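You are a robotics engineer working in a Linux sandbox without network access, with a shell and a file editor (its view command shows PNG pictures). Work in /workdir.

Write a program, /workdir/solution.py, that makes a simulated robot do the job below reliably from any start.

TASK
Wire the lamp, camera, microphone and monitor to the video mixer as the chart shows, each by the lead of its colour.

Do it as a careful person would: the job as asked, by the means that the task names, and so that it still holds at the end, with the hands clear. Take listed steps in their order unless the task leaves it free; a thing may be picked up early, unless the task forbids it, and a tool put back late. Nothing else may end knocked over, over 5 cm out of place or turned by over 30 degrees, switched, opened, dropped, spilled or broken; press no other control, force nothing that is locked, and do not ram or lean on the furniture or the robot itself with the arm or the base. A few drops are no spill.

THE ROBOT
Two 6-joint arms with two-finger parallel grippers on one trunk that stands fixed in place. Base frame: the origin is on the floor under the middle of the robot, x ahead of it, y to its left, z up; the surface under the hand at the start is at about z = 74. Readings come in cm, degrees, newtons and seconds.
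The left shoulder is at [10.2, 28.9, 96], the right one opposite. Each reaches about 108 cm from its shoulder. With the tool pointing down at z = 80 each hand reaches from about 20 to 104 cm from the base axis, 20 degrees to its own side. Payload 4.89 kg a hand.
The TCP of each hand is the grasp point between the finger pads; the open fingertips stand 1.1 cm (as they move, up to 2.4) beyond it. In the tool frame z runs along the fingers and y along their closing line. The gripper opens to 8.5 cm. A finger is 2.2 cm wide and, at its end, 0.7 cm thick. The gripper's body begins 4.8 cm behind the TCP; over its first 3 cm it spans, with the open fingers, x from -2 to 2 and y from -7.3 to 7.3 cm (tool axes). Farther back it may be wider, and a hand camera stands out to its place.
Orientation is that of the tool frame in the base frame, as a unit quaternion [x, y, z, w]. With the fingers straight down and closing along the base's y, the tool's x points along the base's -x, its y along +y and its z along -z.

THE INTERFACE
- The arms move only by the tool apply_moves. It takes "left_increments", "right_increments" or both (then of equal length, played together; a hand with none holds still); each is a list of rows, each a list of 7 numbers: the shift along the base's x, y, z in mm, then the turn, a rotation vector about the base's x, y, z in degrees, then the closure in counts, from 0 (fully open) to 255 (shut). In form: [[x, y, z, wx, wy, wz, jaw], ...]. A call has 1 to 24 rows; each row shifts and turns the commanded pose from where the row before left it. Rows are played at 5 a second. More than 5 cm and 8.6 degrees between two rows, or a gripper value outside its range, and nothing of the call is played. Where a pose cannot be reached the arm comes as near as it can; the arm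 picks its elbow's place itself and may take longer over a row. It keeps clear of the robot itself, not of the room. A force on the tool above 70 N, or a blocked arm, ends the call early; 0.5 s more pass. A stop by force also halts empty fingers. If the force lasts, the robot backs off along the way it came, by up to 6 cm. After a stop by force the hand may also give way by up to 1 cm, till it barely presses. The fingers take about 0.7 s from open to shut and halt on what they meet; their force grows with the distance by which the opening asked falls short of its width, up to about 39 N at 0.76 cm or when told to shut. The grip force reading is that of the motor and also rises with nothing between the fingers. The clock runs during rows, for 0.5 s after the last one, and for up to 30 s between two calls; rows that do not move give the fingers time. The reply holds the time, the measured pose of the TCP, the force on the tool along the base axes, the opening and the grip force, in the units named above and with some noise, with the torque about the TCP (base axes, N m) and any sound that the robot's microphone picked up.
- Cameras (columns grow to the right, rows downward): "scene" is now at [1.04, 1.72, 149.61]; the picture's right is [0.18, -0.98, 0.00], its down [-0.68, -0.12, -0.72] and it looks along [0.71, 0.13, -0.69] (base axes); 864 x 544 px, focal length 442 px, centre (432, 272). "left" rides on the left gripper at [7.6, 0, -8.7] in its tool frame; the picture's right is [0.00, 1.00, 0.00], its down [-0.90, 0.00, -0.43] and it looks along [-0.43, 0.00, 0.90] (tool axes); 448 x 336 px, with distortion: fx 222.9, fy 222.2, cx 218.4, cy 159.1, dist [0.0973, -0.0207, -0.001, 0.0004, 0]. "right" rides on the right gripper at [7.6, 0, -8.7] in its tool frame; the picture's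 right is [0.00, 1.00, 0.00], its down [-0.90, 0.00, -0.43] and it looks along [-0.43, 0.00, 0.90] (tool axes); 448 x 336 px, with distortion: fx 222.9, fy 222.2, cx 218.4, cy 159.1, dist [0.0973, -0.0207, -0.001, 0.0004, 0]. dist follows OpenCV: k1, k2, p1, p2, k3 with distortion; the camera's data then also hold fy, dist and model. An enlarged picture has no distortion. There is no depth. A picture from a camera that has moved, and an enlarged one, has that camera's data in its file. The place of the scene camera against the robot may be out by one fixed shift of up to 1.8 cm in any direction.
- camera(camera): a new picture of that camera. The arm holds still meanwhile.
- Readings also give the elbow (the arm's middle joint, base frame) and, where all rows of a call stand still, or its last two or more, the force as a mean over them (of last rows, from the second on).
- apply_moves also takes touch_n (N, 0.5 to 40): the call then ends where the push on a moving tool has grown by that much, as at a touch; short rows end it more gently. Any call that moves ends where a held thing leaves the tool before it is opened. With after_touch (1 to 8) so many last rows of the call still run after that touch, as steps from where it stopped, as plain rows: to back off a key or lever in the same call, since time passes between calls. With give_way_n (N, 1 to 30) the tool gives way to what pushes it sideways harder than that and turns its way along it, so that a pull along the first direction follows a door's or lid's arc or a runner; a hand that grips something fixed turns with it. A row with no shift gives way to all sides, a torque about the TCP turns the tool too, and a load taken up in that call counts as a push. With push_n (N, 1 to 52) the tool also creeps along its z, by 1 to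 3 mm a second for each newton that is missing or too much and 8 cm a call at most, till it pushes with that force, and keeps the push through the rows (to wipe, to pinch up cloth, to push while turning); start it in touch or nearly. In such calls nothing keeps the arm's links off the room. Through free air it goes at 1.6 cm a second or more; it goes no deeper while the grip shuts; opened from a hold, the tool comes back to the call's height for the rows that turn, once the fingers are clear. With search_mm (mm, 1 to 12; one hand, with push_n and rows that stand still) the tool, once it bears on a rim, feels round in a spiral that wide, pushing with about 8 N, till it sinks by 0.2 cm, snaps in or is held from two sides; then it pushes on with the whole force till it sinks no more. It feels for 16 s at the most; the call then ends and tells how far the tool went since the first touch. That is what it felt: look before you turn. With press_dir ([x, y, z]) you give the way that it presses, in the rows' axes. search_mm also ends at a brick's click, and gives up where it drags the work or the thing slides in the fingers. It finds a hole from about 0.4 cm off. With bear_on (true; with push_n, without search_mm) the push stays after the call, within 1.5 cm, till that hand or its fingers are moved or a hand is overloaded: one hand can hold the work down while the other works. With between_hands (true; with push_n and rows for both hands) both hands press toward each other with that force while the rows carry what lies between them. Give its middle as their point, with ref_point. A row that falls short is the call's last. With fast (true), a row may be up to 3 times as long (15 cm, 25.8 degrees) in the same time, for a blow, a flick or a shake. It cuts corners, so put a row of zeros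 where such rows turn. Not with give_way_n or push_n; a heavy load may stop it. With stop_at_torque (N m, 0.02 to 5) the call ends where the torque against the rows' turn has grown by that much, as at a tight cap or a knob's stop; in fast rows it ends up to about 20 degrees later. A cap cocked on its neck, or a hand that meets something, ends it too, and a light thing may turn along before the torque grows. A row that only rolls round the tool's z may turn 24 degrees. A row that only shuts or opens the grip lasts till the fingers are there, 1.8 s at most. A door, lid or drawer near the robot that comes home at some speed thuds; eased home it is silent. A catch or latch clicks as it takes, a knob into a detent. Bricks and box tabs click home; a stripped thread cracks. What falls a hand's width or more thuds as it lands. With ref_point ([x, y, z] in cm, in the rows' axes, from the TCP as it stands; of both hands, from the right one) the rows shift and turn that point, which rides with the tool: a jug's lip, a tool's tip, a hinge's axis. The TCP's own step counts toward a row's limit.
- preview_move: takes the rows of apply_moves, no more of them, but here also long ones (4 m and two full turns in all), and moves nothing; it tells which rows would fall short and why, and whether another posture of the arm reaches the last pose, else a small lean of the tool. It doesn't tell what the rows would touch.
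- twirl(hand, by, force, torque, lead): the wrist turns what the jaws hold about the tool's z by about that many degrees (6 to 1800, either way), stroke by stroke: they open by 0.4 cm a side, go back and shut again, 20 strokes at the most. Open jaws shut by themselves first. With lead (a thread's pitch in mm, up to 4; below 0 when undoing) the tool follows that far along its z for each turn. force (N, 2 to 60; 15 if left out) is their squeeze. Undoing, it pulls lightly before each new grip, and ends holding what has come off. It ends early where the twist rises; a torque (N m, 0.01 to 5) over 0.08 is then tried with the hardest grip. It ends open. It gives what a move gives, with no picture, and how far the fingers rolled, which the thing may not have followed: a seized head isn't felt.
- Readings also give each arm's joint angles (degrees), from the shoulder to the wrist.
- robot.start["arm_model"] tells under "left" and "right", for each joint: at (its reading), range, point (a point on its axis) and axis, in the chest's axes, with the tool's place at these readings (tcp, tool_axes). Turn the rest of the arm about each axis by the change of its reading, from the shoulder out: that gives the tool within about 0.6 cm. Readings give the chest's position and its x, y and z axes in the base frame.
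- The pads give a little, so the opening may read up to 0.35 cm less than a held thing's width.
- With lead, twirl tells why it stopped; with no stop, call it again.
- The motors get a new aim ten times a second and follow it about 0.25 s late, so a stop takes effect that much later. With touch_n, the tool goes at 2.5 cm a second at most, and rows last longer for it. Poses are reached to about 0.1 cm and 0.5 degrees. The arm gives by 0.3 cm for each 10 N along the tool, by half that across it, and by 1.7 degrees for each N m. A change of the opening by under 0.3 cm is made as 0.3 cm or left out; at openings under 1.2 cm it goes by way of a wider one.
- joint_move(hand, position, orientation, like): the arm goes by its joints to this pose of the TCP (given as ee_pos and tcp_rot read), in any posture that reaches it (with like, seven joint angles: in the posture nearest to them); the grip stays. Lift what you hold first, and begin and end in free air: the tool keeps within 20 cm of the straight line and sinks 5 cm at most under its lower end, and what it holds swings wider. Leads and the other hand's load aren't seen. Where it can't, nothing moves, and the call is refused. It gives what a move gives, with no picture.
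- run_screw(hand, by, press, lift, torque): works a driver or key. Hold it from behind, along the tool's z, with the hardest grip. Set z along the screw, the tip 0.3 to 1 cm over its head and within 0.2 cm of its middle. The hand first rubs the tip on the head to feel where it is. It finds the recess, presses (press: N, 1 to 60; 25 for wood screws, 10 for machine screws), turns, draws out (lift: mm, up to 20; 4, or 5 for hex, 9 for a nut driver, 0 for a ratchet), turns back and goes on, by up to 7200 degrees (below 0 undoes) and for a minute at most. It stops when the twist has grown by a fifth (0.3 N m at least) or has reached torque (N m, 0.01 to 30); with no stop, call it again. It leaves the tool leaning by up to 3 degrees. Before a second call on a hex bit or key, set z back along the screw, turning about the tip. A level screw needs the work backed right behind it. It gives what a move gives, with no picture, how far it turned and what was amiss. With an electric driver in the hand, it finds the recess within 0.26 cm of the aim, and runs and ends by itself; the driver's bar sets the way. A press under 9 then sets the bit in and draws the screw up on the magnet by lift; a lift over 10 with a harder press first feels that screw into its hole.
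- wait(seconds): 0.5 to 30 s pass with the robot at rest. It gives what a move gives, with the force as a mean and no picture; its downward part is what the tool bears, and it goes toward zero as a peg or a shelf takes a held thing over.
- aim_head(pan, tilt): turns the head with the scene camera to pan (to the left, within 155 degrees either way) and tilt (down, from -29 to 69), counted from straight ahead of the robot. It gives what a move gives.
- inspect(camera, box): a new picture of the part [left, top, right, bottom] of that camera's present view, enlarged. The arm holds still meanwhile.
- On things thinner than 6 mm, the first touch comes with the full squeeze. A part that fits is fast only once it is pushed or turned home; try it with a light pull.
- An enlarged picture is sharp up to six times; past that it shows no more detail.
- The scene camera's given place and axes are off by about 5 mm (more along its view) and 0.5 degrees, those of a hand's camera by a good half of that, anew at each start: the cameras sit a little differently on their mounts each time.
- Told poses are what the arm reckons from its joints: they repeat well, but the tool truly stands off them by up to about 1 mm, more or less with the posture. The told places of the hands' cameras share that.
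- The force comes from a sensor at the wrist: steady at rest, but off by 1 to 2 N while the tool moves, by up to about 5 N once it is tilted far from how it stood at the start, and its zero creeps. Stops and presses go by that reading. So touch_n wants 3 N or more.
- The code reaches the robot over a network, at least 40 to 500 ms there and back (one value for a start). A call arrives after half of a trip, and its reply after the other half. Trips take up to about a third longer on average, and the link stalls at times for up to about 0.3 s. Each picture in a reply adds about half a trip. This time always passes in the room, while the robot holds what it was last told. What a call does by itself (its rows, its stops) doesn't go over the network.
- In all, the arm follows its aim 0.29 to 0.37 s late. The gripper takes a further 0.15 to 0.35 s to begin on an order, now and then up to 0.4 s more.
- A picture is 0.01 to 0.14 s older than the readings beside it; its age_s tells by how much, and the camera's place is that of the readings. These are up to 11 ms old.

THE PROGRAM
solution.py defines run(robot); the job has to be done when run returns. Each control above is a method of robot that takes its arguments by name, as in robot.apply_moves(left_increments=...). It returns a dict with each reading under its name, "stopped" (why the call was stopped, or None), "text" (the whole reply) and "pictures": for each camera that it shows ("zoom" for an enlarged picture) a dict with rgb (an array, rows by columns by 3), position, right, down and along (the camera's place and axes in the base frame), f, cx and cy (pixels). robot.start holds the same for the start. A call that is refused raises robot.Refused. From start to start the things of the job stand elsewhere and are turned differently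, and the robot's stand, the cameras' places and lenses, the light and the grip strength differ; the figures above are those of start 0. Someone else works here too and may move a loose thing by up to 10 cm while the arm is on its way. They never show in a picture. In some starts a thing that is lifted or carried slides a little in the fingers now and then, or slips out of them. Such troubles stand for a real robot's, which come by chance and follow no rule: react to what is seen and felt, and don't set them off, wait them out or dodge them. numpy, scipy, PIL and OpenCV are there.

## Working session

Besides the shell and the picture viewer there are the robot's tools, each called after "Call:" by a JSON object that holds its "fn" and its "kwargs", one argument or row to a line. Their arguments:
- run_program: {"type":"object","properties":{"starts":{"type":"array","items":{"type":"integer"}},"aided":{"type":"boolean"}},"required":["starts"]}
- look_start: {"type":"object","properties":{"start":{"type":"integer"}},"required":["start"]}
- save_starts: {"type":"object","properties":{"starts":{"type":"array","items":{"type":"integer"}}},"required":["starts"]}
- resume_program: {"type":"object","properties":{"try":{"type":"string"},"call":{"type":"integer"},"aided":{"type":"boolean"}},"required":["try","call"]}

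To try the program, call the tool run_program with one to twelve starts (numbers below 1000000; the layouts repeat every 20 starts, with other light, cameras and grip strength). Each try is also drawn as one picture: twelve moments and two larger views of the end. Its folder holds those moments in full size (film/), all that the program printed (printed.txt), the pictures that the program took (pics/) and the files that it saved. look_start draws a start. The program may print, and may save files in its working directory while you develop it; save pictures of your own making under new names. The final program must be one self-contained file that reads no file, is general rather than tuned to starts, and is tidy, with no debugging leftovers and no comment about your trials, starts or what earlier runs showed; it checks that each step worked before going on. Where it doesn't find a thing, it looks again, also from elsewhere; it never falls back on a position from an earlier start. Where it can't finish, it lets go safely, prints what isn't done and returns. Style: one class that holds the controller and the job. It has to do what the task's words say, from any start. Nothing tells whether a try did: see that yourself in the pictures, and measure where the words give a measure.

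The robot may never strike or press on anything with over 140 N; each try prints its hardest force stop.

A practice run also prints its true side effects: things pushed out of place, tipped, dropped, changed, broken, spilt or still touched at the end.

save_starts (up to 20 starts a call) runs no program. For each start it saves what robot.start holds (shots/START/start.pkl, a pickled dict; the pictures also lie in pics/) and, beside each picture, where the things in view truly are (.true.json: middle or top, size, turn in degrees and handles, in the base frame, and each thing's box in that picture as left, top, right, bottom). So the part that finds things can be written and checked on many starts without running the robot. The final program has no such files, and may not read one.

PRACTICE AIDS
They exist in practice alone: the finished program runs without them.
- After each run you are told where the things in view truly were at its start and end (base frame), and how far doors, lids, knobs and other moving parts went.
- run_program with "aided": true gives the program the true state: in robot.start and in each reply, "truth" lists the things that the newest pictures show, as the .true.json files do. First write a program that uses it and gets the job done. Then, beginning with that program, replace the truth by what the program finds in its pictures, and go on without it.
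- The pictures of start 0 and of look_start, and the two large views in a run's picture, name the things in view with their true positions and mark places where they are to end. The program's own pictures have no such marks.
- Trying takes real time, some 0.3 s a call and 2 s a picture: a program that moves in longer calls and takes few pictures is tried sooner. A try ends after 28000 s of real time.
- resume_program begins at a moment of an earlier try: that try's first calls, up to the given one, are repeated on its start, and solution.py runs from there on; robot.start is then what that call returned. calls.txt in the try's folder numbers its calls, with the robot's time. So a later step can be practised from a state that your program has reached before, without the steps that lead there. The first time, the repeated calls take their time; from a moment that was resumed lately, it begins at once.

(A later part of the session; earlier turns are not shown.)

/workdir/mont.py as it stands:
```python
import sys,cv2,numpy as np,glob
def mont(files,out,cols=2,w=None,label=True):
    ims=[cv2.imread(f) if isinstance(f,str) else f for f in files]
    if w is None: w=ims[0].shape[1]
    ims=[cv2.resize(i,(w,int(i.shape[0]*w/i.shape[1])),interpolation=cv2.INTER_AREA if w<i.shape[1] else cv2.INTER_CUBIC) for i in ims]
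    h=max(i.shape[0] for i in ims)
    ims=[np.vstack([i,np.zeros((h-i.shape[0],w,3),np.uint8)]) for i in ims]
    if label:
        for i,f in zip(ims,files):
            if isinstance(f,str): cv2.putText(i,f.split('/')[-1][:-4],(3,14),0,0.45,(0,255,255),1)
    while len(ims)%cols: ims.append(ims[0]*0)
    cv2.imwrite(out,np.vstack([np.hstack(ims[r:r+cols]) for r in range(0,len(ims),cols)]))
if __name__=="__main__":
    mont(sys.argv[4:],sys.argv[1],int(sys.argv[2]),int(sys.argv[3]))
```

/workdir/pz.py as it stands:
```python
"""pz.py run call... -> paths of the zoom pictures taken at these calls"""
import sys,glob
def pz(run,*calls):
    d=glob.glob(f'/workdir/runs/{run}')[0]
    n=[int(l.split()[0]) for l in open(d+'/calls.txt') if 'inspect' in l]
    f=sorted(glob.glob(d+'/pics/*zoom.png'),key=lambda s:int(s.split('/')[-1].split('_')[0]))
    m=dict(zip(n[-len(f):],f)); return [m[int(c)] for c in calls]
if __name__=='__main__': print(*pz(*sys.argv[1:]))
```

Call:
{"fn": "run_program", "kwargs": {
  "starts": [340,345,346,327,348,331,352,357]
}}

```text
start 340: the program ran to its end; ended at 569 s after 312 calls; force stops 0; side effects: none; picture: runs/024_start340/film.png
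truly, at the start (base frame, cm): red lead middle [85.6, 35.9, 74.4]; red plug middle [79.4, 46.6, 74.6], turned -107.0 degrees; red plug middle [72.9, 31.3, 74.6], turned -104.0 degrees; blue lead middle [85.8, 35.5, 74.3]; blue plug middle [73.9, 39.4, 74.6], turned -77.0 degrees; blue plug middle [78.1, 25.4, 74.6], turned -69.0 degrees; yellow lead middle [82.7, 13.1, 74.3]; yellow plug middle [72.9, 5.3, 74.6], turned -85.0 degrees; yellow plug middle [71.7, 19.2, 74.6], turned -85.0 degrees; green lead middle [78.7, -7.6, 74.3]; green plug middle [68.1, -13.9, 74.6], turned -94.0 degrees; green plug middle [69.0, 0.1, 74.6], turned -94.0 degrees; video camera middle [91.0, 29.1, 82.1], turned -87.0 degrees
truly, at the end (base frame, cm): red lead middle [88.0, 29.2, 78.7]; red plug middle [91.9, 41.8, 77.0], turned 108.0 degrees; red plug middle [92.1, 18.3, 80.3], turned -6.0 degrees; blue lead middle [85.2, 22.6, 79.8]; blue plug middle [91.7, 14.3, 80.4], turned -96.0 degrees; blue plug middle [84.5, 26.7, 77.0], turned 104.0 degrees; yellow lead middle [87.7, 2.3, 80.1]; yellow plug middle [84.7, -7.0, 77.0], turned 90.0 degrees; yellow plug middle [90.8, 6.4, 80.1], turned -96.0 degrees; green lead middle [86.1, -11.1, 79.8]; green plug middle [84.5, -19.0, 77.0], turned 90.0 degrees; green plug middle [90.3, 2.4, 80.4], turned -97.0 degrees
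truly, parts that move: brown carton right wall turns from 90 (shut) to 0 (open) degrees: 2 at the start, 2 to 2 on the way, 2 at the end; brown carton right bottom flap turns from 90 (shut) to 0 (open) degrees: -0 at the start, -0 to -0 on the way, -0 at the end
All four leads are plugged in.

start 345: the program ran to its end; ended at 740 s after 413 calls; force stops 0; side effects: none; picture: runs/024_start345/film.png
truly, at the start (base frame, cm): red lead middle [75.5, 36.8, 74.3]; red plug middle [64.6, 42.6, 74.6], turned -84.0 degrees; red plug middle [66.1, 28.7, 74.6], turned -84.0 degrees; blue lead middle [72.7, 4.5, 75.1]; blue plug middle [72.8, 10.5, 74.6], turned -111.0 degrees; blue plug middle [67.7, -2.6, 74.6], turned -111.0 degrees; yellow lead middle [70.6, -0.2, 74.3]; yellow plug middle [58.1, -0.7, 74.6], turned -121.0 degrees; yellow plug middle [65.3, 11.2, 74.6], turned -121.0 degrees; green lead middle [71.4, -24.4, 74.3]; green plug middle [61.6, -31.0, 74.6], turned -93.0 degrees; green plug middle [62.3, -17.0, 74.6], turned -93.0 degrees; field monitor middle [80.9, -24.7, 83.0], turned -89.0 degrees; video lamp middle [83.5, 37.0, 84.3], turned -88.0 degrees; desk microphone middle [81.5, -12.0, 84.0], turned -90.0 degrees; video camera middle [87.9, 23.9, 82.0], turned -92.0 degrees
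truly, at the end (base frame, cm): red lead middle [76.5, 27.2, 80.2]; red plug middle [81.6, 13.0, 80.3], turned -90.0 degrees; red plug middle [76.3, 36.6, 77.0], turned 96.0 degrees; blue lead middle [73.6, 15.3, 76.2]; blue plug middle [74.0, 10.4, 74.6], turned 92.0 degrees; blue plug middle [80.3, 24.2, 77.0], turned 88.0 degrees; yellow lead middle [72.7, -2.9, 77.9]; yellow plug middle [81.6, 1.0, 80.1], turned -91.0 degrees; yellow plug middle [75.5, -9.7, 77.0], turned 76.0 degrees; green lead middle [75.5, -15.4, 79.9]; green plug middle [73.7, -24.6, 77.0], turned 85.0 degrees; green plug middle [81.6, -3.0, 80.4], turned -92.0 degrees; brown carton right bottom flap middle [61.5, 81.5, 74.6], turned to -0.0 degrees (shut 90.0, open 0.0)
truly, parts that move: brown carton right bottom flap turns from 90 (shut) to 0 (open) degrees: -0 at the start, -0 to -0 on the way, -0 at the end; brown carton right wall turns from 90 (shut) to 0 (open) degrees: 2 at the start, 2 to 2 on the way, 2 at the end; brown carton back bottom flap turns from 90 (shut) to 0 (open) degrees: 0 at the start, 0 to 0 on the way, 0 at the end
MONITOR lead: the plug did not go in
CAMERA lead: the plug did not go in
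CAMERA lead: the blue plug is not where it was seen
CAMERA lead: the blue plug is not where it was seen
CAMERA lead: the blue plug is not where it was seen
CAMERA lead: the blue plug is not where it was seen
CAMERA lead: the blue plug is not where it was seen
Not plugged in: CAMERA lead at the mixer

start 346: the program ran to its end; ended at 851 s after 492 calls; force stops 0; side effects: none; picture: runs/024_start346/film.png
truly, at the start (base frame, cm): red lead middle [72.4, 28.3, 74.5]; red plug middle [67.3, 30.0, 74.6], turned -93.0 degrees; red plug middle [66.6, 16.0, 74.6], turned -93.0 degrees; blue lead middle [70.1, 11.9, 74.5]; blue plug middle [66.0, 24.5, 74.6], turned -123.0 degrees; blue plug middle [58.4, 12.8, 74.6], turned -123.0 degrees; yellow lead middle [75.3, 4.6, 74.3]; yellow plug middle [64.6, -1.9, 74.6], turned -93.0 degrees; yellow plug middle [65.2, 12.1, 74.6], turned -93.0 degrees; green lead middle [70.6, -23.7, 74.3]; green plug middle [63.0, -31.2, 74.6], turned -73.0 degrees; green plug middle [59.0, -17.8, 74.6], turned -73.0 degrees; desk microphone middle [79.3, -11.6, 84.0], turned -91.0 degrees; field monitor middle [81.1, -24.6, 83.0], turned -89.0 degrees; video lamp middle [80.1, 36.9, 84.2], turned -87.0 degrees; video camera middle [79.6, 23.6, 82.0], turned -87.0 degrees
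truly, at the end (base frame, cm): red lead middle [72.8, 23.8, 79.5]; red plug middle [73.2, 36.5, 77.0], turned 95.0 degrees; red plug middle [77.4, 12.4, 80.3], turned -83.0 degrees; blue lead middle [73.6, 20.4, 81.6]; blue plug middle [72.2, 23.0, 77.0], turned 94.0 degrees; blue plug middle [77.9, 8.4, 80.4], turned -84.0 degrees; yellow lead middle [74.3, 1.7, 78.8]; yellow plug middle [73.3, -10.0, 77.0], turned 80.0 degrees; yellow plug middle [78.7, 0.4, 80.1], turned -84.0 degrees; green lead middle [75.6, -14.5, 79.9]; green plug middle [73.9, -24.7, 77.0], turned 91.0 degrees; green plug middle [79.2, -3.5, 80.4], turned -85.0 degrees; brown carton right bottom flap middle [61.5, 81.5, 74.6], turned to -0.0 degrees (shut 90.0, open 0.0)
truly, parts that move: brown carton right bottom flap turns from 90 (shut) to 0 (open) degrees: -0 at the start, -0 to -0 on the way, -0 at the end; brown carton back bottom flap turns from 90 (shut) to 0 (open) degrees: 0 at the start, 0 to 0 on the way, 0 at the end
LAMP lead: the left hand fell short
LAMP lead: the left hand fell short
LAMP lead: the left hand fell short
All four leads are plugged in.

start 327: the program ran to its end; ended at 487 s after 300 calls; force stops 0; side effects: none; picture: runs/024_start327/film.png
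truly, at the start (base frame, cm): red lead middle [72.8, 25.1, 74.4]; red plug middle [67.6, 36.1, 74.6], turned -119.0 degrees; red plug middle [60.3, 24.2, 74.6], turned -120.0 degrees; blue lead middle [74.4, 22.4, 74.3]; blue plug middle [64.6, 30.3, 74.6], turned -96.0 degrees; blue plug middle [63.8, 16.3, 74.6], turned -95.0 degrees; yellow lead middle [78.5, -7.9, 74.3]; yellow plug middle [68.3, -15.2, 74.6], turned -89.0 degrees; yellow plug middle [67.9, -1.2, 74.6], turned -89.0 degrees; green lead middle [64.9, -31.4, 74.3]; green plug middle [54.9, -38.7, 74.6], turned -88.0 degrees; green plug middle [54.5, -24.7, 74.6], turned -88.0 degrees; field monitor middle [81.5, -29.0, 83.0], turned -90.0 degrees; desk microphone middle [81.5, -17.1, 84.0], turned -90.0 degrees; video camera middle [86.1, 18.5, 82.0], turned -93.0 degrees; video lamp middle [83.4, 32.6, 84.2], turned -75.0 degrees
truly, at the end (base frame, cm): red lead middle [79.5, 15.3, 78.5]; red plug middle [77.1, 28.9, 77.0], turned 122.0 degrees; red plug middle [79.7, 8.5, 80.3], turned -89.0 degrees; blue lead middle [75.8, 17.5, 79.4]; blue plug middle [79.7, 4.5, 80.4], turned -90.0 degrees; blue plug middle [78.4, 19.1, 77.0], turned 82.0 degrees; yellow lead middle [74.7, -10.4, 79.4]; yellow plug middle [79.7, -3.5, 80.1], turned -90.0 degrees; yellow plug middle [75.1, -17.0, 77.0], turned 90.0 degrees; green lead middle [74.2, -15.0, 78.1]; green plug middle [74.4, -28.9, 77.0], turned 87.0 degrees; green plug middle [79.7, -7.5, 80.3], turned -90.0 degrees; brown carton right bottom flap middle [61.5, 76.5, 74.6], turned to -0.0 degrees (shut 90.0, open 0.0); brown carton back bottom flap middle [61.1, 80.0, 75.3], turned to 0.0 degrees (shut 90.0, open 0.0)
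truly, parts that move: brown carton right bottom flap turns from 90 (shut) to 0 (open) degrees: -0 at the start, -0 to -0 on the way, -0 at the end; brown carton back bottom flap turns from 90 (shut) to 0 (open) degrees: 0 at the start, 0 to 0 on the way, 0 at the end
All four leads are plugged in.

start 348: the program ran to its end; ended at 504 s after 331 calls; force stops 0; side effects: none; picture: runs/024_start348/film.png
truly, at the start (base frame, cm): red lead middle [71.4, 40.7, 74.3]; red plug middle [64.4, 50.9, 74.6], turned -111.0 degrees; red plug middle [59.4, 37.8, 74.6], turned -111.0 degrees; blue lead middle [71.6, 5.5, 74.3]; blue plug middle [62.8, 14.1, 74.6], turned -100.0 degrees; blue plug middle [60.3, 0.3, 74.6], turned -100.0 degrees; yellow lead middle [75.9, 1.9, 74.4]; yellow plug middle [68.1, -8.0, 74.6], turned -72.0 degrees; yellow plug middle [63.7, 5.2, 74.6], turned -73.0 degrees; green lead middle [71.4, -16.2, 74.3]; green plug middle [64.1, -26.2, 74.6], turned -70.0 degrees; green plug middle [59.4, -13.0, 74.6], turned -70.0 degrees; video camera middle [82.0, 28.5, 82.0], turned -87.0 degrees; desk microphone middle [81.5, -7.0, 84.0], turned -90.0 degrees; field monitor middle [85.3, -19.9, 83.0], turned -88.0 degrees; video lamp middle [86.2, 41.8, 84.2], turned -89.0 degrees
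truly, at the end (base frame, cm): red lead middle [78.2, 28.5, 79.6]; red plug middle [79.2, 41.6, 77.0], turned 91.0 degrees; red plug middle [81.6, 18.0, 80.3], turned -90.0 degrees; blue lead middle [78.8, 18.7, 80.6]; blue plug middle [74.4, 28.1, 77.0], turned 93.0 degrees; blue plug middle [81.7, 14.0, 80.4], turned -89.0 degrees; yellow lead middle [76.2, -0.2, 78.6]; yellow plug middle [81.8, 6.0, 80.1], turned -90.0 degrees; yellow plug middle [74.7, -7.0, 77.0], turned 90.0 degrees; green lead middle [77.2, -7.6, 77.6]; green plug middle [78.2, -20.0, 77.0], turned 90.0 degrees; green plug middle [81.9, 2.0, 80.3], turned -90.0 degrees
truly, parts that move: brown carton right bottom flap turns from 90 (shut) to 0 (open) degrees: -0 at the start, -0 to -0 on the way, -0 at the end
All four leads are plugged in.

start 331: the program ran to its end; ended at 366 s after 231 calls; force stops 0; side effects: none; picture: runs/024_start331/film.png
truly, at the start (base frame, cm): red lead middle [75.7, 36.3, 74.3]; red plug middle [71.9, 45.9, 74.6], turned -117.0 degrees; red plug middle [65.5, 33.4, 74.6], turned -117.0 degrees; blue lead middle [68.6, 23.7, 74.3]; blue plug middle [58.7, 32.7, 74.6], turned -91.0 degrees; blue plug middle [58.5, 18.7, 74.6], turned -91.0 degrees; yellow lead middle [75.1, -15.3, 75.0]; yellow plug middle [65.3, -23.6, 74.6], turned -120.0 degrees; yellow plug middle [72.3, -11.5, 74.6], turned -120.0 degrees; green lead middle [73.0, -24.1, 74.3]; green plug middle [68.0, -30.7, 74.6], turned -70.0 degrees; green plug middle [63.1, -17.6, 74.6], turned -70.0 degrees; video lamp middle [83.3, 36.6, 84.2], turned -94.0 degrees; video camera middle [83.2, 23.8, 82.0], turned -89.0 degrees; field monitor middle [80.7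, -24.5, 83.0], turned -86.0 degrees; desk microphone middle [83.3, -11.7, 84.0], turned -91.0 degrees
truly, at the end (base frame, cm): red lead middle [74.8, 27.7, 80.1]; red plug middle [79.6, 13.5, 80.3], turned -90.0 degrees; red plug middle [76.2, 37.0, 77.0], turned 90.0 degrees; blue lead middle [76.9, 19.1, 79.8]; blue plug middle [79.6, 9.5, 80.4], turned 90.0 degrees; blue plug middle [75.4, 23.8, 77.1], turned 86.0 degrees; yellow lead middle [76.6, -7.4, 76.7]; yellow plug middle [76.5, -11.6, 77.0], turned 89.0 degrees; yellow plug middle [74.7, -3.4, 74.6], turned -154.0 degrees; green lead middle [75.2, -12.0, 78.2]; green plug middle [73.6, -24.9, 77.1], turned 93.0 degrees; green plug middle [79.6, -2.5, 80.4], turned -89.0 degrees; brown carton right bottom flap middle [61.5, 81.5, 74.6], turned to -0.0 degrees (shut 90.0, open 0.0)
truly, parts that move: brown carton right bottom flap turns from 90 (shut) to 0 (open) degrees: -0 at the start, -0 to -0 on the way, -0 at the end; brown carton right wall turns from 90 (shut) to 0 (open) degrees: 2 at the start, 2 to 2 on the way, 2 at the end
Not plugged in: MIC lead at the mixer

start 352: the program ran to its end; ended at 752 s after 388 calls; force stops 0; side effects: none; picture: runs/024_start352/film.png
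truly, at the start (base frame, cm): red lead middle [72.3, 39.6, 74.3]; red plug middle [65.4, 49.9, 74.6], turned -112.0 degrees; red plug middle [60.2, 36.9, 74.6], turned -112.0 degrees; blue lead middle [74.1, 19.6, 74.6]; blue plug middle [71.1, 26.0, 74.6], turned -110.0 degrees; blue plug middle [66.4, 12.8, 74.6], turned -110.0 degrees; yellow lead middle [73.2, -3.3, 74.3]; yellow plug middle [61.2, -6.8, 74.6], turned -107.0 degrees; yellow plug middle [65.4, 6.5, 74.6], turned -107.0 degrees; green lead middle [67.6, -18.7, 74.3]; green plug middle [60.3, -28.6, 74.6], turned -71.0 degrees; green plug middle [55.7, -15.4, 74.6], turned -71.0 degrees; video lamp middle [79.4, 41.6, 84.3], turned -86.0 degrees; video camera middle [81.8, 28.4, 82.0], turned -92.0 degrees; field monitor middle [81.8, -20.7, 83.0], turned -97.0 degrees; desk microphone middle [84.2, -6.9, 84.0], turned -89.0 degrees
truly, at the end (base frame, cm): red lead middle [72.8, 39.5, 74.8]; red plug middle [64.8, 49.2, 74.8], turned -139.0 degrees; red plug middle [72.9, 39.0, 77.1], turned 106.0 degrees; blue lead middle [74.4, 21.4, 81.7]; blue plug middle [74.2, 28.6, 77.0], turned 88.0 degrees; blue plug middle [78.4, 13.9, 80.4], turned -90.0 degrees; yellow lead middle [75.0, -1.1, 78.7]; yellow plug middle [78.5, 5.9, 80.1], turned -89.0 degrees; yellow plug middle [77.4, -7.1, 77.0], turned 91.0 degrees; green lead middle [74.4, -5.9, 78.1]; green plug middle [74.8, -19.8, 77.0], turned 81.0 degrees; green plug middle [78.5, 1.9, 80.4], turned -89.0 degrees
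truly, parts that move: brown carton right wall turns from 90 (shut) to 0 (open) degrees: 2 at the start, 2 to 2 on the way, 2 at the end
LAMP lead: the socket of the LAMP is not where it was seen
LAMP lead: the fingers closed to 1.68 cm on the red plug
LAMP lead: the fingers closed to 1.68 cm on the red plug
LAMP lead: the fingers closed to 1.68 cm on the red plug
LAMP lead: the fingers closed to 1.68 cm on the red plug
LAMP lead: the fingers closed to 1.68 cm on the red plug
Not plugged in: LAMP lead at the mixer

start 357: the program ran to its end; ended at 494 s after 323 calls; force stops 0; side effects: none; picture: runs/024_start357/film.png
truly, at the start (base frame, cm): red lead middle [71.0, 24.1, 74.3]; red plug middle [60.0, 30.0, 74.6], turned -84.0 degrees; red plug middle [61.5, 16.0, 74.6], turned -84.0 degrees; blue lead middle [68.6, 12.5, 74.4]; blue plug middle [60.8, 22.1, 74.6], turned -107.0 degrees; blue plug middle [56.9, 8.7, 74.6], turned -106.0 degrees; yellow lead middle [72.4, -0.3, 74.4]; yellow plug middle [62.3, -1.1, 74.6], turned -107.0 degrees; yellow plug middle [66.4, 12.3, 74.6], turned -107.0 degrees; green lead middle [68.4, -31.3, 74.3]; green plug middle [56.1, -32.4, 74.6], turned -119.0 degrees; green plug middle [63.0, -20.2, 74.6], turned -119.0 degrees; field monitor middle [81.9, -24.3, 83.0], turned -91.0 degrees; desk microphone middle [83.3, -11.4, 84.0], turned -87.0 degrees; video lamp middle [87.1, 38.3, 84.2], turned -69.0 degrees; video camera middle [82.0, 24.0, 82.1], turned -90.0 degrees
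truly, at the end (base frame, cm): red lead middle [76.6, 24.8, 78.6]; red plug middle [79.6, 13.5, 80.3], turned -90.0 degrees; red plug middle [80.4, 35.7, 77.0], turned 111.0 degrees; blue lead middle [75.2, 20.0, 79.2]; blue plug middle [79.6, 9.5, 80.4], turned -89.0 degrees; blue plug middle [74.4, 23.8, 77.0], turned 92.0 degrees; yellow lead middle [72.4, -3.2, 77.8]; yellow plug middle [79.6, 1.5, 80.1], turned -90.0 degrees; yellow plug middle [76.5, -11.7, 77.0], turned 93.0 degrees; green lead middle [76.0, -15.5, 79.7]; green plug middle [74.7, -24.1, 77.0], turned 87.0 degrees; green plug middle [79.6, -2.5, 80.4], turned -92.0 degrees; brown carton right bottom flap middle [61.5, 81.5, 74.6], turned to -0.0 degrees (shut 90.0, open 0.0)
truly, parts that move: brown carton right bottom flap turns from 90 (shut) to 0 (open) degrees: -0 at the start, -0 to -0 on the way, -0 at the end; brown carton back bottom flap turns from 90 (shut) to 0 (open) degrees: 0 at the start, 0 to 0 on the way, 0 at the end
MONITOR lead: the plug did not go in
MIC lead: the socket of the MIXER is not where it was seen
All four leads are plugged in.
```

```bash
cd /workdir && for d in runs/024_*; do echo == $d; grep -E "STEP|TROUBLE|track" $d/log.txt | awk '/STEP/{s=$0; next} {if(s)print s; s=""; print}' | cut -c1-120; done
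```

```text
== runs/024_start327
124 t228 STEP connect MIC False [53.45 -1.06 74.72 181.67 0] <right False 20 0.15 0>
154 t275 track MIC 0.69 [0.41 0.04 0 0]
274 t451 STEP connect CAMERA True [64.61 30.43 74.72 177.4 0] <left True 28 0.15 0>
300 t487 track LAMP 0.32 [0.4 -1.41 0 8.93]
== runs/024_start331
113 t193 STEP connect LAMP False [65.41 33.38 74.63 154.87 0] <left False 12 0.15 0>
139 t233 track CAMERA 0.60 [0 0 0 0]
139 t233 STEP connect MONITOR True [61.92 -16.36 74.63 279.02 0] <right True 34 0.15 0>
164 t272 track CAMERA 0.60 [0 0 0 0]
180 t293 STEP connect LAMP True [57.39 45.46 74.63 178.27 0] <left True 34 0.15 0>
206 t331 track CAMERA 0.56 [0 0 0 0]
== runs/024_start340
231 t440 STEP connect LAMP True [73.12 31.23 74.61 199.39 0] <left True 34 0.15 0>
257 t481 track CAMERA 0.68 [0.17 -0.34 0 0]
285 t523 STEP connect CAMERA True [72.15 40.06 74.61 140.71 0] <left True 34 0.15 0>
312 t568 track CAMERA 0.31 [0.8 -1.37 0 10.69]
== runs/024_start345
183 t332 STEP connect MONITOR True [59.49 -21.71 74.58 167.15 0] <right True 34 0.15 0>
226 t399 TROUBLE the plug did not go in
234 t413 track MIC 0.17 [0.53 1.49 0 -10.17]
259 t453 STEP connect MONITOR True [59.6 -21.56 74.58 230.45 0] <right True 34 0.15 0>
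284 t494 track MIC 0.74 [0.22 0.49 0 0]
313 t541 STEP connect CAMERA True [74.29 10.21 74.58 358.97 0] <left True 34 0.15 0>
356 t613 TROUBLE the plug did not go in
366 t635 STEP shift CAMERA [74.18 10.39 74.58 2.64 0] <left True 0 0.50> [60.18 10.39 77.88 0 -0 0]
371 t646 TROUBLE the blue plug is not where it was seen
375 t654 STEP shift CAMERA [74.18 10.39 74.58 2.66 0] <left True 0 0.50> [60.18 10.39 77.88 0 -0 0]
380 t666 TROUBLE the blue plug is not where it was seen
384 t674 STEP connect CAMERA True [74.18 10.4 74.58 2.76 0] <left True 34 0.15 0>
391 t691 TROUBLE the blue plug is not where it was seen
395 t699 STEP shift CAMERA [74.18 10.4 74.58 2.76 0] <left True 0 0.50> [60.18 10.4 77.88 0 -0 0]
400 t711 TROUBLE the blue plug is not where it was seen
404 t719 STEP shift CAMERA [74.18 10.4 74.58 2.72 0] <left True 0 0.50> [63.46 19.4 77.88 -40 -0 0]
409 t731 TROUBLE the blue plug is not where it was seen
== runs/024_start346
83 t149 STEP free LAMP [67.16 29.99 74.74 176.93 0] <right True -48 0.20> ((CAMERA, 0, 5), (LAMP, 0, 20))
119 t217 TROUBLE the left hand fell short
130 t236 STEP free LAMP [67.09 30 74.74 177.12 0] <right True -48 0.20> ((CAMERA, 0, 5), (LAMP, 0, 20))
166 t303 TROUBLE the left hand fell short
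177 t322 STEP free LAMP [67.14 30.01 74.74 179.05 0] <right True -48 0.20> ((CAMERA, 0, 5), (LAMP, 0, 20))
213 t388 TROUBLE the left hand fell short
224 t408 STEP connect MIC False [64.63 -1.87 74.74 177.01 0] <left False 20 0.15 0>
253 t456 track MIXER 0.24 [-0.78 -0.79 0 4.77]
388 t696 STEP connect MONITOR True [58.62 -17.66 74.74 202.66 0] <right True 28 0.15 0>
413 t734 track MIC 0.23 [0.84 1.29 0 -8.3]
== runs/024_start348
278 t442 STEP connect MIC True [57.83 -6.56 74.69 187.04 0] <right True 34 0.15 0>
331 t504 track MIXER 0.60 [0 0 0 0]
== runs/024_start352
143 t301 STEP connect LAMP False [65.35 49.91 74.61 158.53 0] <left False 4 0.15 28>
158 t332 TROUBLE the socket of the LAMP is not where it was seen
168 t355 track LAMP 0.38 [-0.29 -1.99 0 11.8]
168 t355 STEP connect LAMP False [60.2 36.88 74.61 159.21 0] <left False 20 0.15 0>
197 t404 track LAMP 0.77 [0.71 0.22 0 0]
223 t449 STEP connect LAMP True [65.16 49.73 74.61 127.71 0] <left True 28 0.15 0>
232 t467 TROUBLE the fingers closed to 1.68 cm on the red plug
237 t475 STEP connect LAMP True [65.12 49.67 74.61 127.79 0] <left True 28 0.15 0>
246 t494 TROUBLE the fingers closed to 1.68 cm on the red plug
251 t502 STEP connect LAMP True [65.11 49.64 74.61 127.79 0] <left True 28 0.15 0>
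260 t522 TROUBLE the fingers closed to 1.68 cm on the red plug
265 t530 STEP connect LAMP True [65.1 49.62 74.61 127.78 0] <left True 28 0.15 0>
274 t549 TROUBLE the fingers closed to 1.68 cm on the red plug
279 t557 STEP connect LAMP True [65.12 49.58 74.61 127.74 0] <left True 28 0.15 0>
288 t576 TROUBLE the fingers closed to 1.68 cm on the red plug
== runs/024_start357
140 t227 STEP connect MONITOR True [63 -20.17 74.55 148.09 0] <right True 34 0.15 0>
182 t285 TROUBLE the plug did not go in
247 t379 STEP connect MIC True [61.35 -1.7 74.55 41.68 0] <right True 34 0.15 0>
261 t403 TROUBLE the socket of the MIXER is not where it was seen
```

```bash
cd /workdir && cat > st.py <<'EOF'
import sys,glob,re
for d in sorted(glob.glob('runs/'+sys.argv[1])):
    print('==',d[5:]); row=None
    for l in list(open(d+'/log.txt'))+['0 0 STEP']:
        w=l.split(); A=re.findall(r'\[([^\]]*)\]',l)
        if w[2]=='STEP':
            if row and (len(sys.argv)<3 or not row.endswith('| 0,0,0+')): print(row)
            row=f'{w[0]} {w[4][:3]} {w[5][0]}' if len(w)>3 and w[3]=='connect' else None
        elif row is None: pass
        elif w[2]=='pick': row+=f' {w[4][1]}{w[6]} prop[{A[1]}] {w[-1]}'
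        elif w[2]=='slide': row+=f' sl[{" ".join(A[0].split()[0:3:2])}]'
        elif w[2]=='socket': row+=f' so[{A[0]}] |'
        elif w[2]=='try': row+=' '+','.join(x.replace('.00','') for x in w[3:]).replace('-0','0')
        elif w[2]=='snap': row+='+'
        elif w[2]=='miss': row+='('+[x for x in w if ':' in x][-1].split(':')[0].replace('0.','.')+')'
EOF
python st.py '024_*' | cut -c1-200
```

```text
== 024_start327
75 LAM F l12 prop[-0.09 0.06 -0.16 -0.11 0.76] 0.50 sl[0.01 0.01] so[0 0 -0.04] | 0,0,0+
99 CAM F l20 prop[-0.12 0.01 -0.15 -0.2 0.44] 0.54 sl[0 0.01] so[0 0 -0.04] | 0,0,0+
124 MIC F r20 prop[-0.14 -0 -0.13 -0.04 0.85] 0.48 sl[-0.08 -0.11] so[0 0 -0.08] | 0,0,0+
154 MON F r20 prop[-0.14 0 -0.16 -0.05 0.19] 0.52 sl[-0 -0] so[0 0 -0.04] | 0,0,0+
180 LAM T l34 prop[-0.01 0.02 -0.34 -0.27 1.2] 0.44 sl[-0 -0] so[0.04 -0 0] | 0,0,0(.13) 0,2,0(.10) 0,-2,0+
214 MON T r34 prop[-0 0.01 -0.28 -0.1 0.51] 0.49 sl[-0.03 0] so[0 -0.04 0] | 0,0,0(.10) 0,2,0(.10) 0,-2,0+
246 MIC T r28 prop[0.02 0.01 -0.03 -0.16 4.67] 0.45 sl[-0.03 0] so[0.16 -0.04 0] | 0,0,0+
274 CAM T l28 prop[0.01 -0 -0.22 -0.02 0.39] 0.52 sl[-0.03 0] so[0.08 -0 0] | 0,0,0+
== 024_start331
32 CAM F l20 prop[-0.05 0.01 -0.09 -0.23 1.14] 0.50 sl[0.02 0.03] so[0 0 -0.04] | 0,0,0+
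59 MON F r4 prop[0.02 0 0.02 0.18 1.05] 0.52 sl[0.01 0.01] so[-0 0.04 -0.04] | 0,0,0+
85 MIC F l4 prop[-0.02 0.02 -0.03 -0.23 1.74] 0.52 sl[0 0] so[0 0 -0.04] | 0,0,0+
113 LAM F l12 prop[-0.07 0.04 -0.08 -0.12 1.19] 0.50 sl[0.01 0.01] so[0 0 0] | 0,0,0+
139 MON T r34 prop[-0 -0.01 -0.01 -0.02 -0.17] 0.47 sl[-0 0] so[-0.2 -0.04 0] | 0,0,0+
180 LAM T l34 prop[-0.01 0 -0.1 -0.17 -0.88] 0.44 sl[-0.01 0] so[0.04 0.04 0] | 0,0,0+
206 CAM T l34 prop[-0 -0 -0.09 -0.01 -0.31] 0.48 sl[-0.02 0] so[0.04 -0 0] | 0,0,0+
== 024_start340
98 MIC F l20 prop[-0.12 -0.01 -0.09 -0.16 0.18] 0.49 sl[0.01 0.01] so[0 0 -0.04] | 0,0,0+
126 LAM F l20 prop[-0.16 0 -0.14 -0 0.01] 0.50 sl[0 0] so[0.01 -0.04 -0.04] | 0,0,0+
152 CAM F l20 prop[-0.04 0 -0.05 0.17 0.68] 0.52 sl[-0 -0] so[0 -0.04 0] | 0,0,0+
178 MON F r20 prop[-0.09 0.01 -0.1 -0.22 0.82] 0.50 sl[0 0] so[0 0 -0.04] | 0,0,0+
205 MON T r34 prop[0.01 -0.01 -0.08 -0.03 0.47] 0.47 sl[-0 0] so[0.04 -0 0] | 0,0,0+
231 LAM T l34 prop[0.01 0 -0.01 -0.17 6.92] 0.46 sl[-0.02 0] so[0.04 -0.04 0] | 0,0,0+
257 MIC T l34 prop[0 0 -0.06 -0.15 -0.49] 0.43 sl[-0.04 0] so[0.04 -0.04 0] | 0,0,0+
285 CAM T l34 prop[0.01 -0 -0.11 -0.02 -0.14] 0.49 sl[-0 0] so[0.11 -0.05 0] | 0,0,0+
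== 024_start345
64 MIC F r20 prop[0.04 -0.01 0.06 -0.22 1.96] 0.43 sl[0.01 0.01] so[0 0 0] | 0,0,0+
90 MON F r20 prop[-0.01 -0.01 -0.01 0.13 1.27] 0.45 sl[0 0.01] so[-0 0.04 0] | 0,0,0+
116 LAM F l20 prop[-0.1 0.01 -0.08 0.05 0.91] 0.47 sl[0 0] so[0 0 0] | 0,0,0+
158 CAM F l20 prop[-0 0.02 -0.03 -0.09 0.23] 0.49 sl[-0 -0] so[0 0.04 0] | 0,0,0+
183 MON T r34 prop[-0 0 0.04 -0.06 -0.21] 0.50 sl[-0.01 0] so[0.12 -0.04 0] | 0,0,0(-.00) 0,2,0(-.00) 0,-2,0(-.02) 0,4,0(.24) 0,-4,0(-.01) 1.60,0,0(-.02) -1.60,0,0(-.02) 0,6,0(.22) 0,-6,0(-.00)
234 LAM T l34 prop[0.01 -0 -0.13 -0.08 -0.58] 0.43 sl[-0 0] so[0.08 0.04 0] | 0,0,0+
259 MON T r34 prop[0.01 0.01 0.07 -0.11 5.36] 0.50 sl[-0 0] so[0.16 -0.04 0] | 0,0,0+
284 MIC T r34 prop[-0.01 -0.01 0.13 -0.03 -2.22] 0.39 sl[-0.03 0] so[0.16 -0.04 0] | 0,0,0+
313 CAM T l34 prop[-0.02 -0.01 -0.06 -0.15 0.23] 0.38 sl[0.04 0] so[0.12 0.08 0] | 0,0,0(.05) 0,2,0(.03) 0,-2,0(-.02) 0,4,0(.01) 0,-4,0(.01) 1.60,0,0(.05) -1.60,0,0(.25) 0,6,0(-.01) 0,-6,0(-.01)
384 CAM T l34 prop[0 0.16 0.4 4.74 -9.13] 0.25
== 024_start346
32 MON F r12 prop[-0.21 -0.06 -0.28 -0.07 0.58] 0.52 sl[0.02 0.02] so[0 -0.04 -0.04] | 0,0,0+
58 CAM F l20 prop[0.01 0 -0 -0.23 1.31] 0.50 sl[0 0] so[0 0 -0.04] | 0,0,0+
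224 MIC F l20 prop[-0.16 0.01 -0.17 -0.01 0.07] 0.51 sl[0.01 0.02] so[0 0 0] | 0,0,0+
296 CAM F l20 prop[0.01 0.1 -0.14 -0.03 0.27] 0.52 sl[0 0.01] so[-0 0.04 -0.08] | 0,0,0+
363 LAM F l12 prop[-0.08 0.07 -0.13 -0.08 0.52] 0.53 sl[0.01 0.01] so[0 0 0.04] | 0,0,0+
388 MON T r28 prop[0 -0 -0.05 0.02 0.17] 0.48 sl[-0.03 0] so[-0.51 -0.1 0] | 0,0,0+
413 LAM T l34 prop[-0 0 -0.24 -0.15 1.19] 0.46 sl[-0.01 0] so[-0.04 -0 0] | 0,0,0+
439 CAM T l28 prop[0.03 0.03 0.09 0.1 10.6] 0.49 sl[-0 0] so[-0.04 -0 0] | 0,0,0+
464 MIC T l34 prop[-0.01 0 -0.08 -0.06 -1.46] 0.43 sl[-0.03 0] so[-0 0.04 0] | 0,0,0+
== 024_start348
74 MON F r20 prop[-0.07 -0.02 -0.07 -0.17 1.69] 0.47 sl[0.03 0.04] so[-0 0.04 0] | 0,0,0+
101 LAM F l20 prop[-0.12 0.05 -0.15 -0.04 0.8] 0.49 sl[0 0] so[0 0 -0.08] | 0,0,0+
127 CAM F r30 prop[-0.12 0.03 -0.09 -0.15 1.1] 0.44 sl[0.01 0.02] so[0 0 0] | 0,0,0+
157 MIC F r20 prop[-0.13 -0.06 -0.14 0.27 0.65] 0.48 sl[0.01 0.02] so[0 0 -0.04] | 0,0,0+
185 MON T r34 prop[-0 0 -0.18 -0.13 0.15] 0.47 sl[-0.02 0] so[0.08 0.08 0] | 0,0,0+
211 LAM T l34 prop[-0 0.01 -0.19 0.04 -1.07] 0.43 sl[-0.01 0] so[-0.16 -0 0] | 0,0,0+
237 CAM T l34 prop[0.02 0.01 -0.23 -0.02 0.24] 0.48 sl[-0.03 0] so[-0.24 -0 0] | 0,0,0+
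278 MIC T r34 prop[0.02 -0 0.16 -0.15 7.12] 0.39 sl[-0.04 0] so[-0 0.04 0] | 0,0,0(.98) 0,0,5(.76) 0,0,-5+
== 024_start352
62 MIC F r20 prop[-0.14 -0.01 -0.18 0.02 0.15] 0.50 sl[0 0] so[0 0 -0.04] | 0,0,0+
91 MON F r20 prop[-0.08 -0.02 -0.09 -0.09 0.61] 0.52 sl[0.01 0.01] so[0 0 -0.04] | 0,0,0+
116 CAM F l20 prop[-0.1 0.05 -0.14 -0.03 0.3] 0.48 sl[-0.05 -0.06] so[0 0 0] | 0,0,0+
143 LAM F l4 prop[-0.07 0.03 -0.13 -0.14 1.1] 0.52 sl[0.02 0.01] so[0.06 -0.84 0.08] |
168 LAM F l20 prop[-0.09 0.04 -0.1 -0.14 0.89] 0.47 sl[0 0] so[-0.01 0.04 0.04] | 0,0,0+
197 MON T r34 prop[0 0.01 -0.2 0.02 0.27] 0.48 sl[0.04 0] so[0.16 0 0] | 0,0,0+
223 LAM T l28 prop[-0.1 -0.06 0.19 2.91 -3.61] 0.34
237 LAM T l28 prop[-0.1 -0.06 0.19 2.95 -3.24] 0.34
251 LAM T l28 prop[-0.09 -0.07 0.17 2.98 -3.34] 0.32
265 LAM T l28 prop[-0.1 -0.07 0.22 3.03 -3.84] 0.32
279 LAM T l28 prop[-0.09 -0.06 0.3 2.89 -3.7] 0.33
293 MIC T r34 prop[0 0 -0.17 -0.25 -2.11] 0.40 sl[-0.02 0] so[0.12 0 0] | 0,0,0+
337 CAM F l20 prop[-0.08 -0.01 -0.09 -0.04 0.19] 0.54 sl[0 0] so[0 0 0] | 0,0,0+
363 CAM T l34 prop[0.01 -0 -0.1 -0.08 -0.02] 0.47 sl[-0.02 0] so[0.12 0.08 0] | 0,0,0+
== 024_start357
36 MIC F r20 prop[-0.04 0.02 -0.02 -0.1 0.41] 0.46 sl[0.01 0.02] so[0 0 -0.04] | 0,0,0+
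64 CAM F l20 prop[-0.03 0.03 -0.06 -0.55 1.31] 0.40 sl[-0 -0] so[0 0.04 0] | 0,0,0+
90 MON F r20 prop[-0.03 0.02 -0.04 -0.16 0.52] 0.49 sl[-0 -0] so[0 0 0] | 0,0,0+
114 LAM F l20 prop[-0.06 -0 -0.08 -0.13 1.23] 0.45 sl[0.02 0.03] so[0 0 0.04] | 0,0,0+
140 MON T r34 prop[0.01 0 0.1 -0.1 0.06] 0.49 sl[-0.01 0] so[0.08 -0.04 0] | 0,0,0(.22) 0,2,0(.27) 0,-2,0(.07) 0,4,0(-.01) 0,-4,0(-.04) 1.60,0,0(-.01) -1.60,0,0(-.02) 0,6,0(-.02) 0,-6,0(-.02)
190 LAM T l34 prop[-0.02 0 -0.14 -0.01 -2.23] 0.40 sl[-0.02 0] so[0.36 0.04 0] | 0,0,0+
215 MON T r34 prop[0.04 0.02 0.26 0.03 5.48] 0.47 sl[-0.01 0] so[0 -0.08 0] | 0,0,0(.19) 0,2,0(-.05) 0,-2,0+
247 MIC T r34 prop[0 -0 0.07 -0.15 -0.25] 0.45 sl[-0.03 0] so[0.12 -0.08 0] |
269 CAM T l34 prop[-0.01 -0 -0.15 0.02 -0.11] 0.45 sl[-0.03 0] so[0.36 0.04 0] | 0,0,0+
295 MIC T r34 prop[0 -0.01 0.11 -0.09 1.95] 0.35 sl[-0.05 0] so[0.08 -0.04 0] | 0,0,0+
```

```bash
cd /workdir && awk '($1>=183 && $1<=226) || ($1>=313 && $1<=356)' runs/024_start345/log.txt | grep -E "try|miss|held|sight|STEP" | cut -d' ' -f1,3- | awk '/try/{printf "%s ",$0; next}{print}' | cut -c1-120;  awk '$1>=140 && $1<=182 || $1>=215 && $1<=246' runs/024_start357/log.txt | grep -E "try|miss|snap|held|sight" | cut -d' ' -f1,3- | awk '/try/{printf "%s ",$0; next}{print}'| cut -c1-120; grep -h "sight MIXER" runs/024_start345/log.txt runs/024_start357/log.txt; python mont.py my/a.png 4 400 $(python pz.py 024_start345 $(grep -E "inspect" runs/024_start345/calls.txt | awk '($1>186 && $1<=226) || ($1>316 && $1<=356){print $1}' | sed '1d;6d')) runs/024_start345/sv_0{183,234,313,366}.jpg
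```

```text
183 STEP connect MONITOR True [59.49 -21.71 74.58 167.15 0] <right True 34 0.15 0>
185 sight MIXER [81.68 5.06 78.78 0.13] [0.01 0.09 0 0.14] 0.79
193 held 2.07 [-0.01 0 0 0 0] 0.44 [-0.18 -0 2.66] [0.1 -0.3 0.4]
197 try 0 0 0.00 198 miss -0.00:9 [-0.8 -0.8 8.6] [0 0 0]
200 try 0 2 0.00 201 miss -0.00:8 [-0.8 -0.7 8.3] [0 0 0]
203 try 0 -2 -0.00 204 miss -0.02:8 [-1.1 -0.6 8.4] [0 0 0]
206 try 0 4 0.00 209 miss 0.19:6 0.24:9 0.24:13 [0.2 -0.5 13.3] [0.06 0.01 0]
211 try 0 -4 -0.00 212 miss -0.01:9 [-1.5 -0.7 9] [0 0 0]
214 try 1.60 0 0.00 215 miss -0.02:9 [-0.9 -0.7 8.9] [0 0 0]
217 try -1.60 0 0.00 218 miss -0.02:8 [-0.7 -1 8.4] [0 0 0]
220 try 0 6 0.00 222 miss 0.20:6 0.22:10 [-3 -1.1 9.6] [0 0 0]
224 try 0 -6 -0.00 225 miss -0.00:9 [-1.2 -0.4 8.9] [0 0 0]
313 STEP connect CAMERA True [74.29 10.21 74.58 358.97 0] <left True 34 0.15 0>
315 sight MIXER [81.67 4.98 78.78 -0.14] [-0.02 -0.09 0 -0.21] 0.61
324 held 2.21 [0.5 -0.01 0 0 0] 0.26 [0.11 -0 2.87] [-1.6 -0.4 5.8]
329 try 0 0 0.00 330 miss 0.05:10 [-1.3 1.6 9.6] [0 0 0]
332 try 0 2 0.00 333 miss 0.03:9 [-0.5 0.5 8.6] [0 0 0]
335 try 0 -2 -0.00 336 miss -0.02:9 [-1.3 -0.1 9.4] [0 0 0]
338 try 0 4 0.00 339 miss 0.01:10 [-1.2 0.8 9.6] [0 0 0]
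341 try 0 -4 -0.00 342 miss 0.01:9 [-2.6 0.4 8.9] [0 0 0]
344 try 1.60 0 0.00 345 miss 0.05:10 [-1.5 0.3 9.6] [0 0 0]
347 try -1.60 0 0.00 349 miss 0.24:7 0.25:10 [-0.7 0.2 9.9] [0.01 -0.01 0]
351 try 0 6 0.00 352 miss -0.01:10 [-2.7 1.6 9.9] [0 0 0]
354 try 0 -6 -0.00 355 miss -0.01:9 [-1.7 0.9 9] [0 0 0]
142 sight MIXER [79.72 5.59 78.75 0.19] [0.04 0.08 0 0.3] 0.79
150 held 2.08 [-0.03 0.02 0 0 0] 0.50 [-0.09 -0 2.65] [0.3 -0.9 1.5]
154 try 0 0 0.00 156 miss 0.20:8 0.22:10 [-3.2 -2.2 10.1] [0 0 0]
158 try 0 2 0.00 160 miss 0.25:7 0.27:9 [-3.6 -0.9 9.2] [-0.08 -0.01 0]
162 try 0 -2 -0.00 163 miss 0.07:10 [1 -1.1 10.1] [0 0 0]
165 try 0 4 0.00 166 miss -0.01:11 [-1.4 -1.4 10.7] [0 0 0]
168 try 0 -4 -0.00 169 miss -0.04:10 [-0.9 -0.7 9.5] [0 0 0]
171 try 1.60 0 0.00 172 miss -0.01:10 [-0.9 -1.1 9.5] [0 0 0]
174 try -1.60 0 0.00 175 miss -0.02:9 [-1.2 -0.9 8.8] [0 0 0]
177 try 0 6 0.00 178 miss -0.02:11 [-0.8 -0.2 11] [0 0 0]
180 try 0 -6 -0.00 181 miss -0.02:9 [-2.2 -0.8 9.4] [0 0 0]
217 sight MIXER [79.72 5.6 78.75 0.21] [0.05 0.11 0 0.34] 0.74
225 held 2.11 [0 0 0 0 0] 0.48 [0.02 -0 2.27] [-0.1 -0.8 2]
229 try 0 0 0.00 231 miss 0.15:7 0.19:9 [-3.6 -0.5 9.2] [0 0 0]
233 try 0 2 0.00 234 miss -0.05:8 [-2 -1.3 8.3] [0 0 0]
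236 try 0 -2 -0.00 241 snap 0.21:6 0.24:9 0.40:11 0.45:13 0.86:9 [-0.4 -0.9 9] [0.03 -0.04 0]
185 t340 sight MIXER [81.68 5.06 78.78 0.13] [0.01 0.09 0 0.14] 0.79
236 t421 sight MIXER [81.68 5 78.78 -0.04] [0 -0.05 0 -0.17] 0.78
261 t461 sight MIXER [81.69 5.05 78.78 0.12] [0.01 0.05 0 0.16] 0.76
286 t501 sight MIXER [81.69 5.07 78.78 0.06] [0 0.02 0 -0.06] 0.68
315 t549 sight MIXER [81.67 4.98 78.78 -0.14] [-0.02 -0.09 0 -0.21] 0.61
386 t682 sight MIXER [81.69 4.98 78.78 -0.14] [0.01 -0 0 0] 0.61
142 t234 sight MIXER [79.72 5.59 78.75 0.19] [0.04 0.08 0 0.3] 0.79
192 t305 sight MIXER [79.67 5.49 78.75 -0.13] [-0.05 -0.1 0 -0.32] 0.77
217 t341 sight MIXER [79.72 5.6 78.75 0.21] [0.05 0.11 0 0.34] 0.74
249 t385 sight MIXER [79.73 5.59 78.75 0.17] [0.01 -0.01 0 -0.05] 0.66
271 t425 sight MIXER [79.68 5.49 78.75 -0.15] [-0.05 -0.1 0 -0.31] 0.65
297 t460 sight MIXER [79.72 5.61 78.75 0.18] [0.05 0.12 0 0.33] 0.61
```

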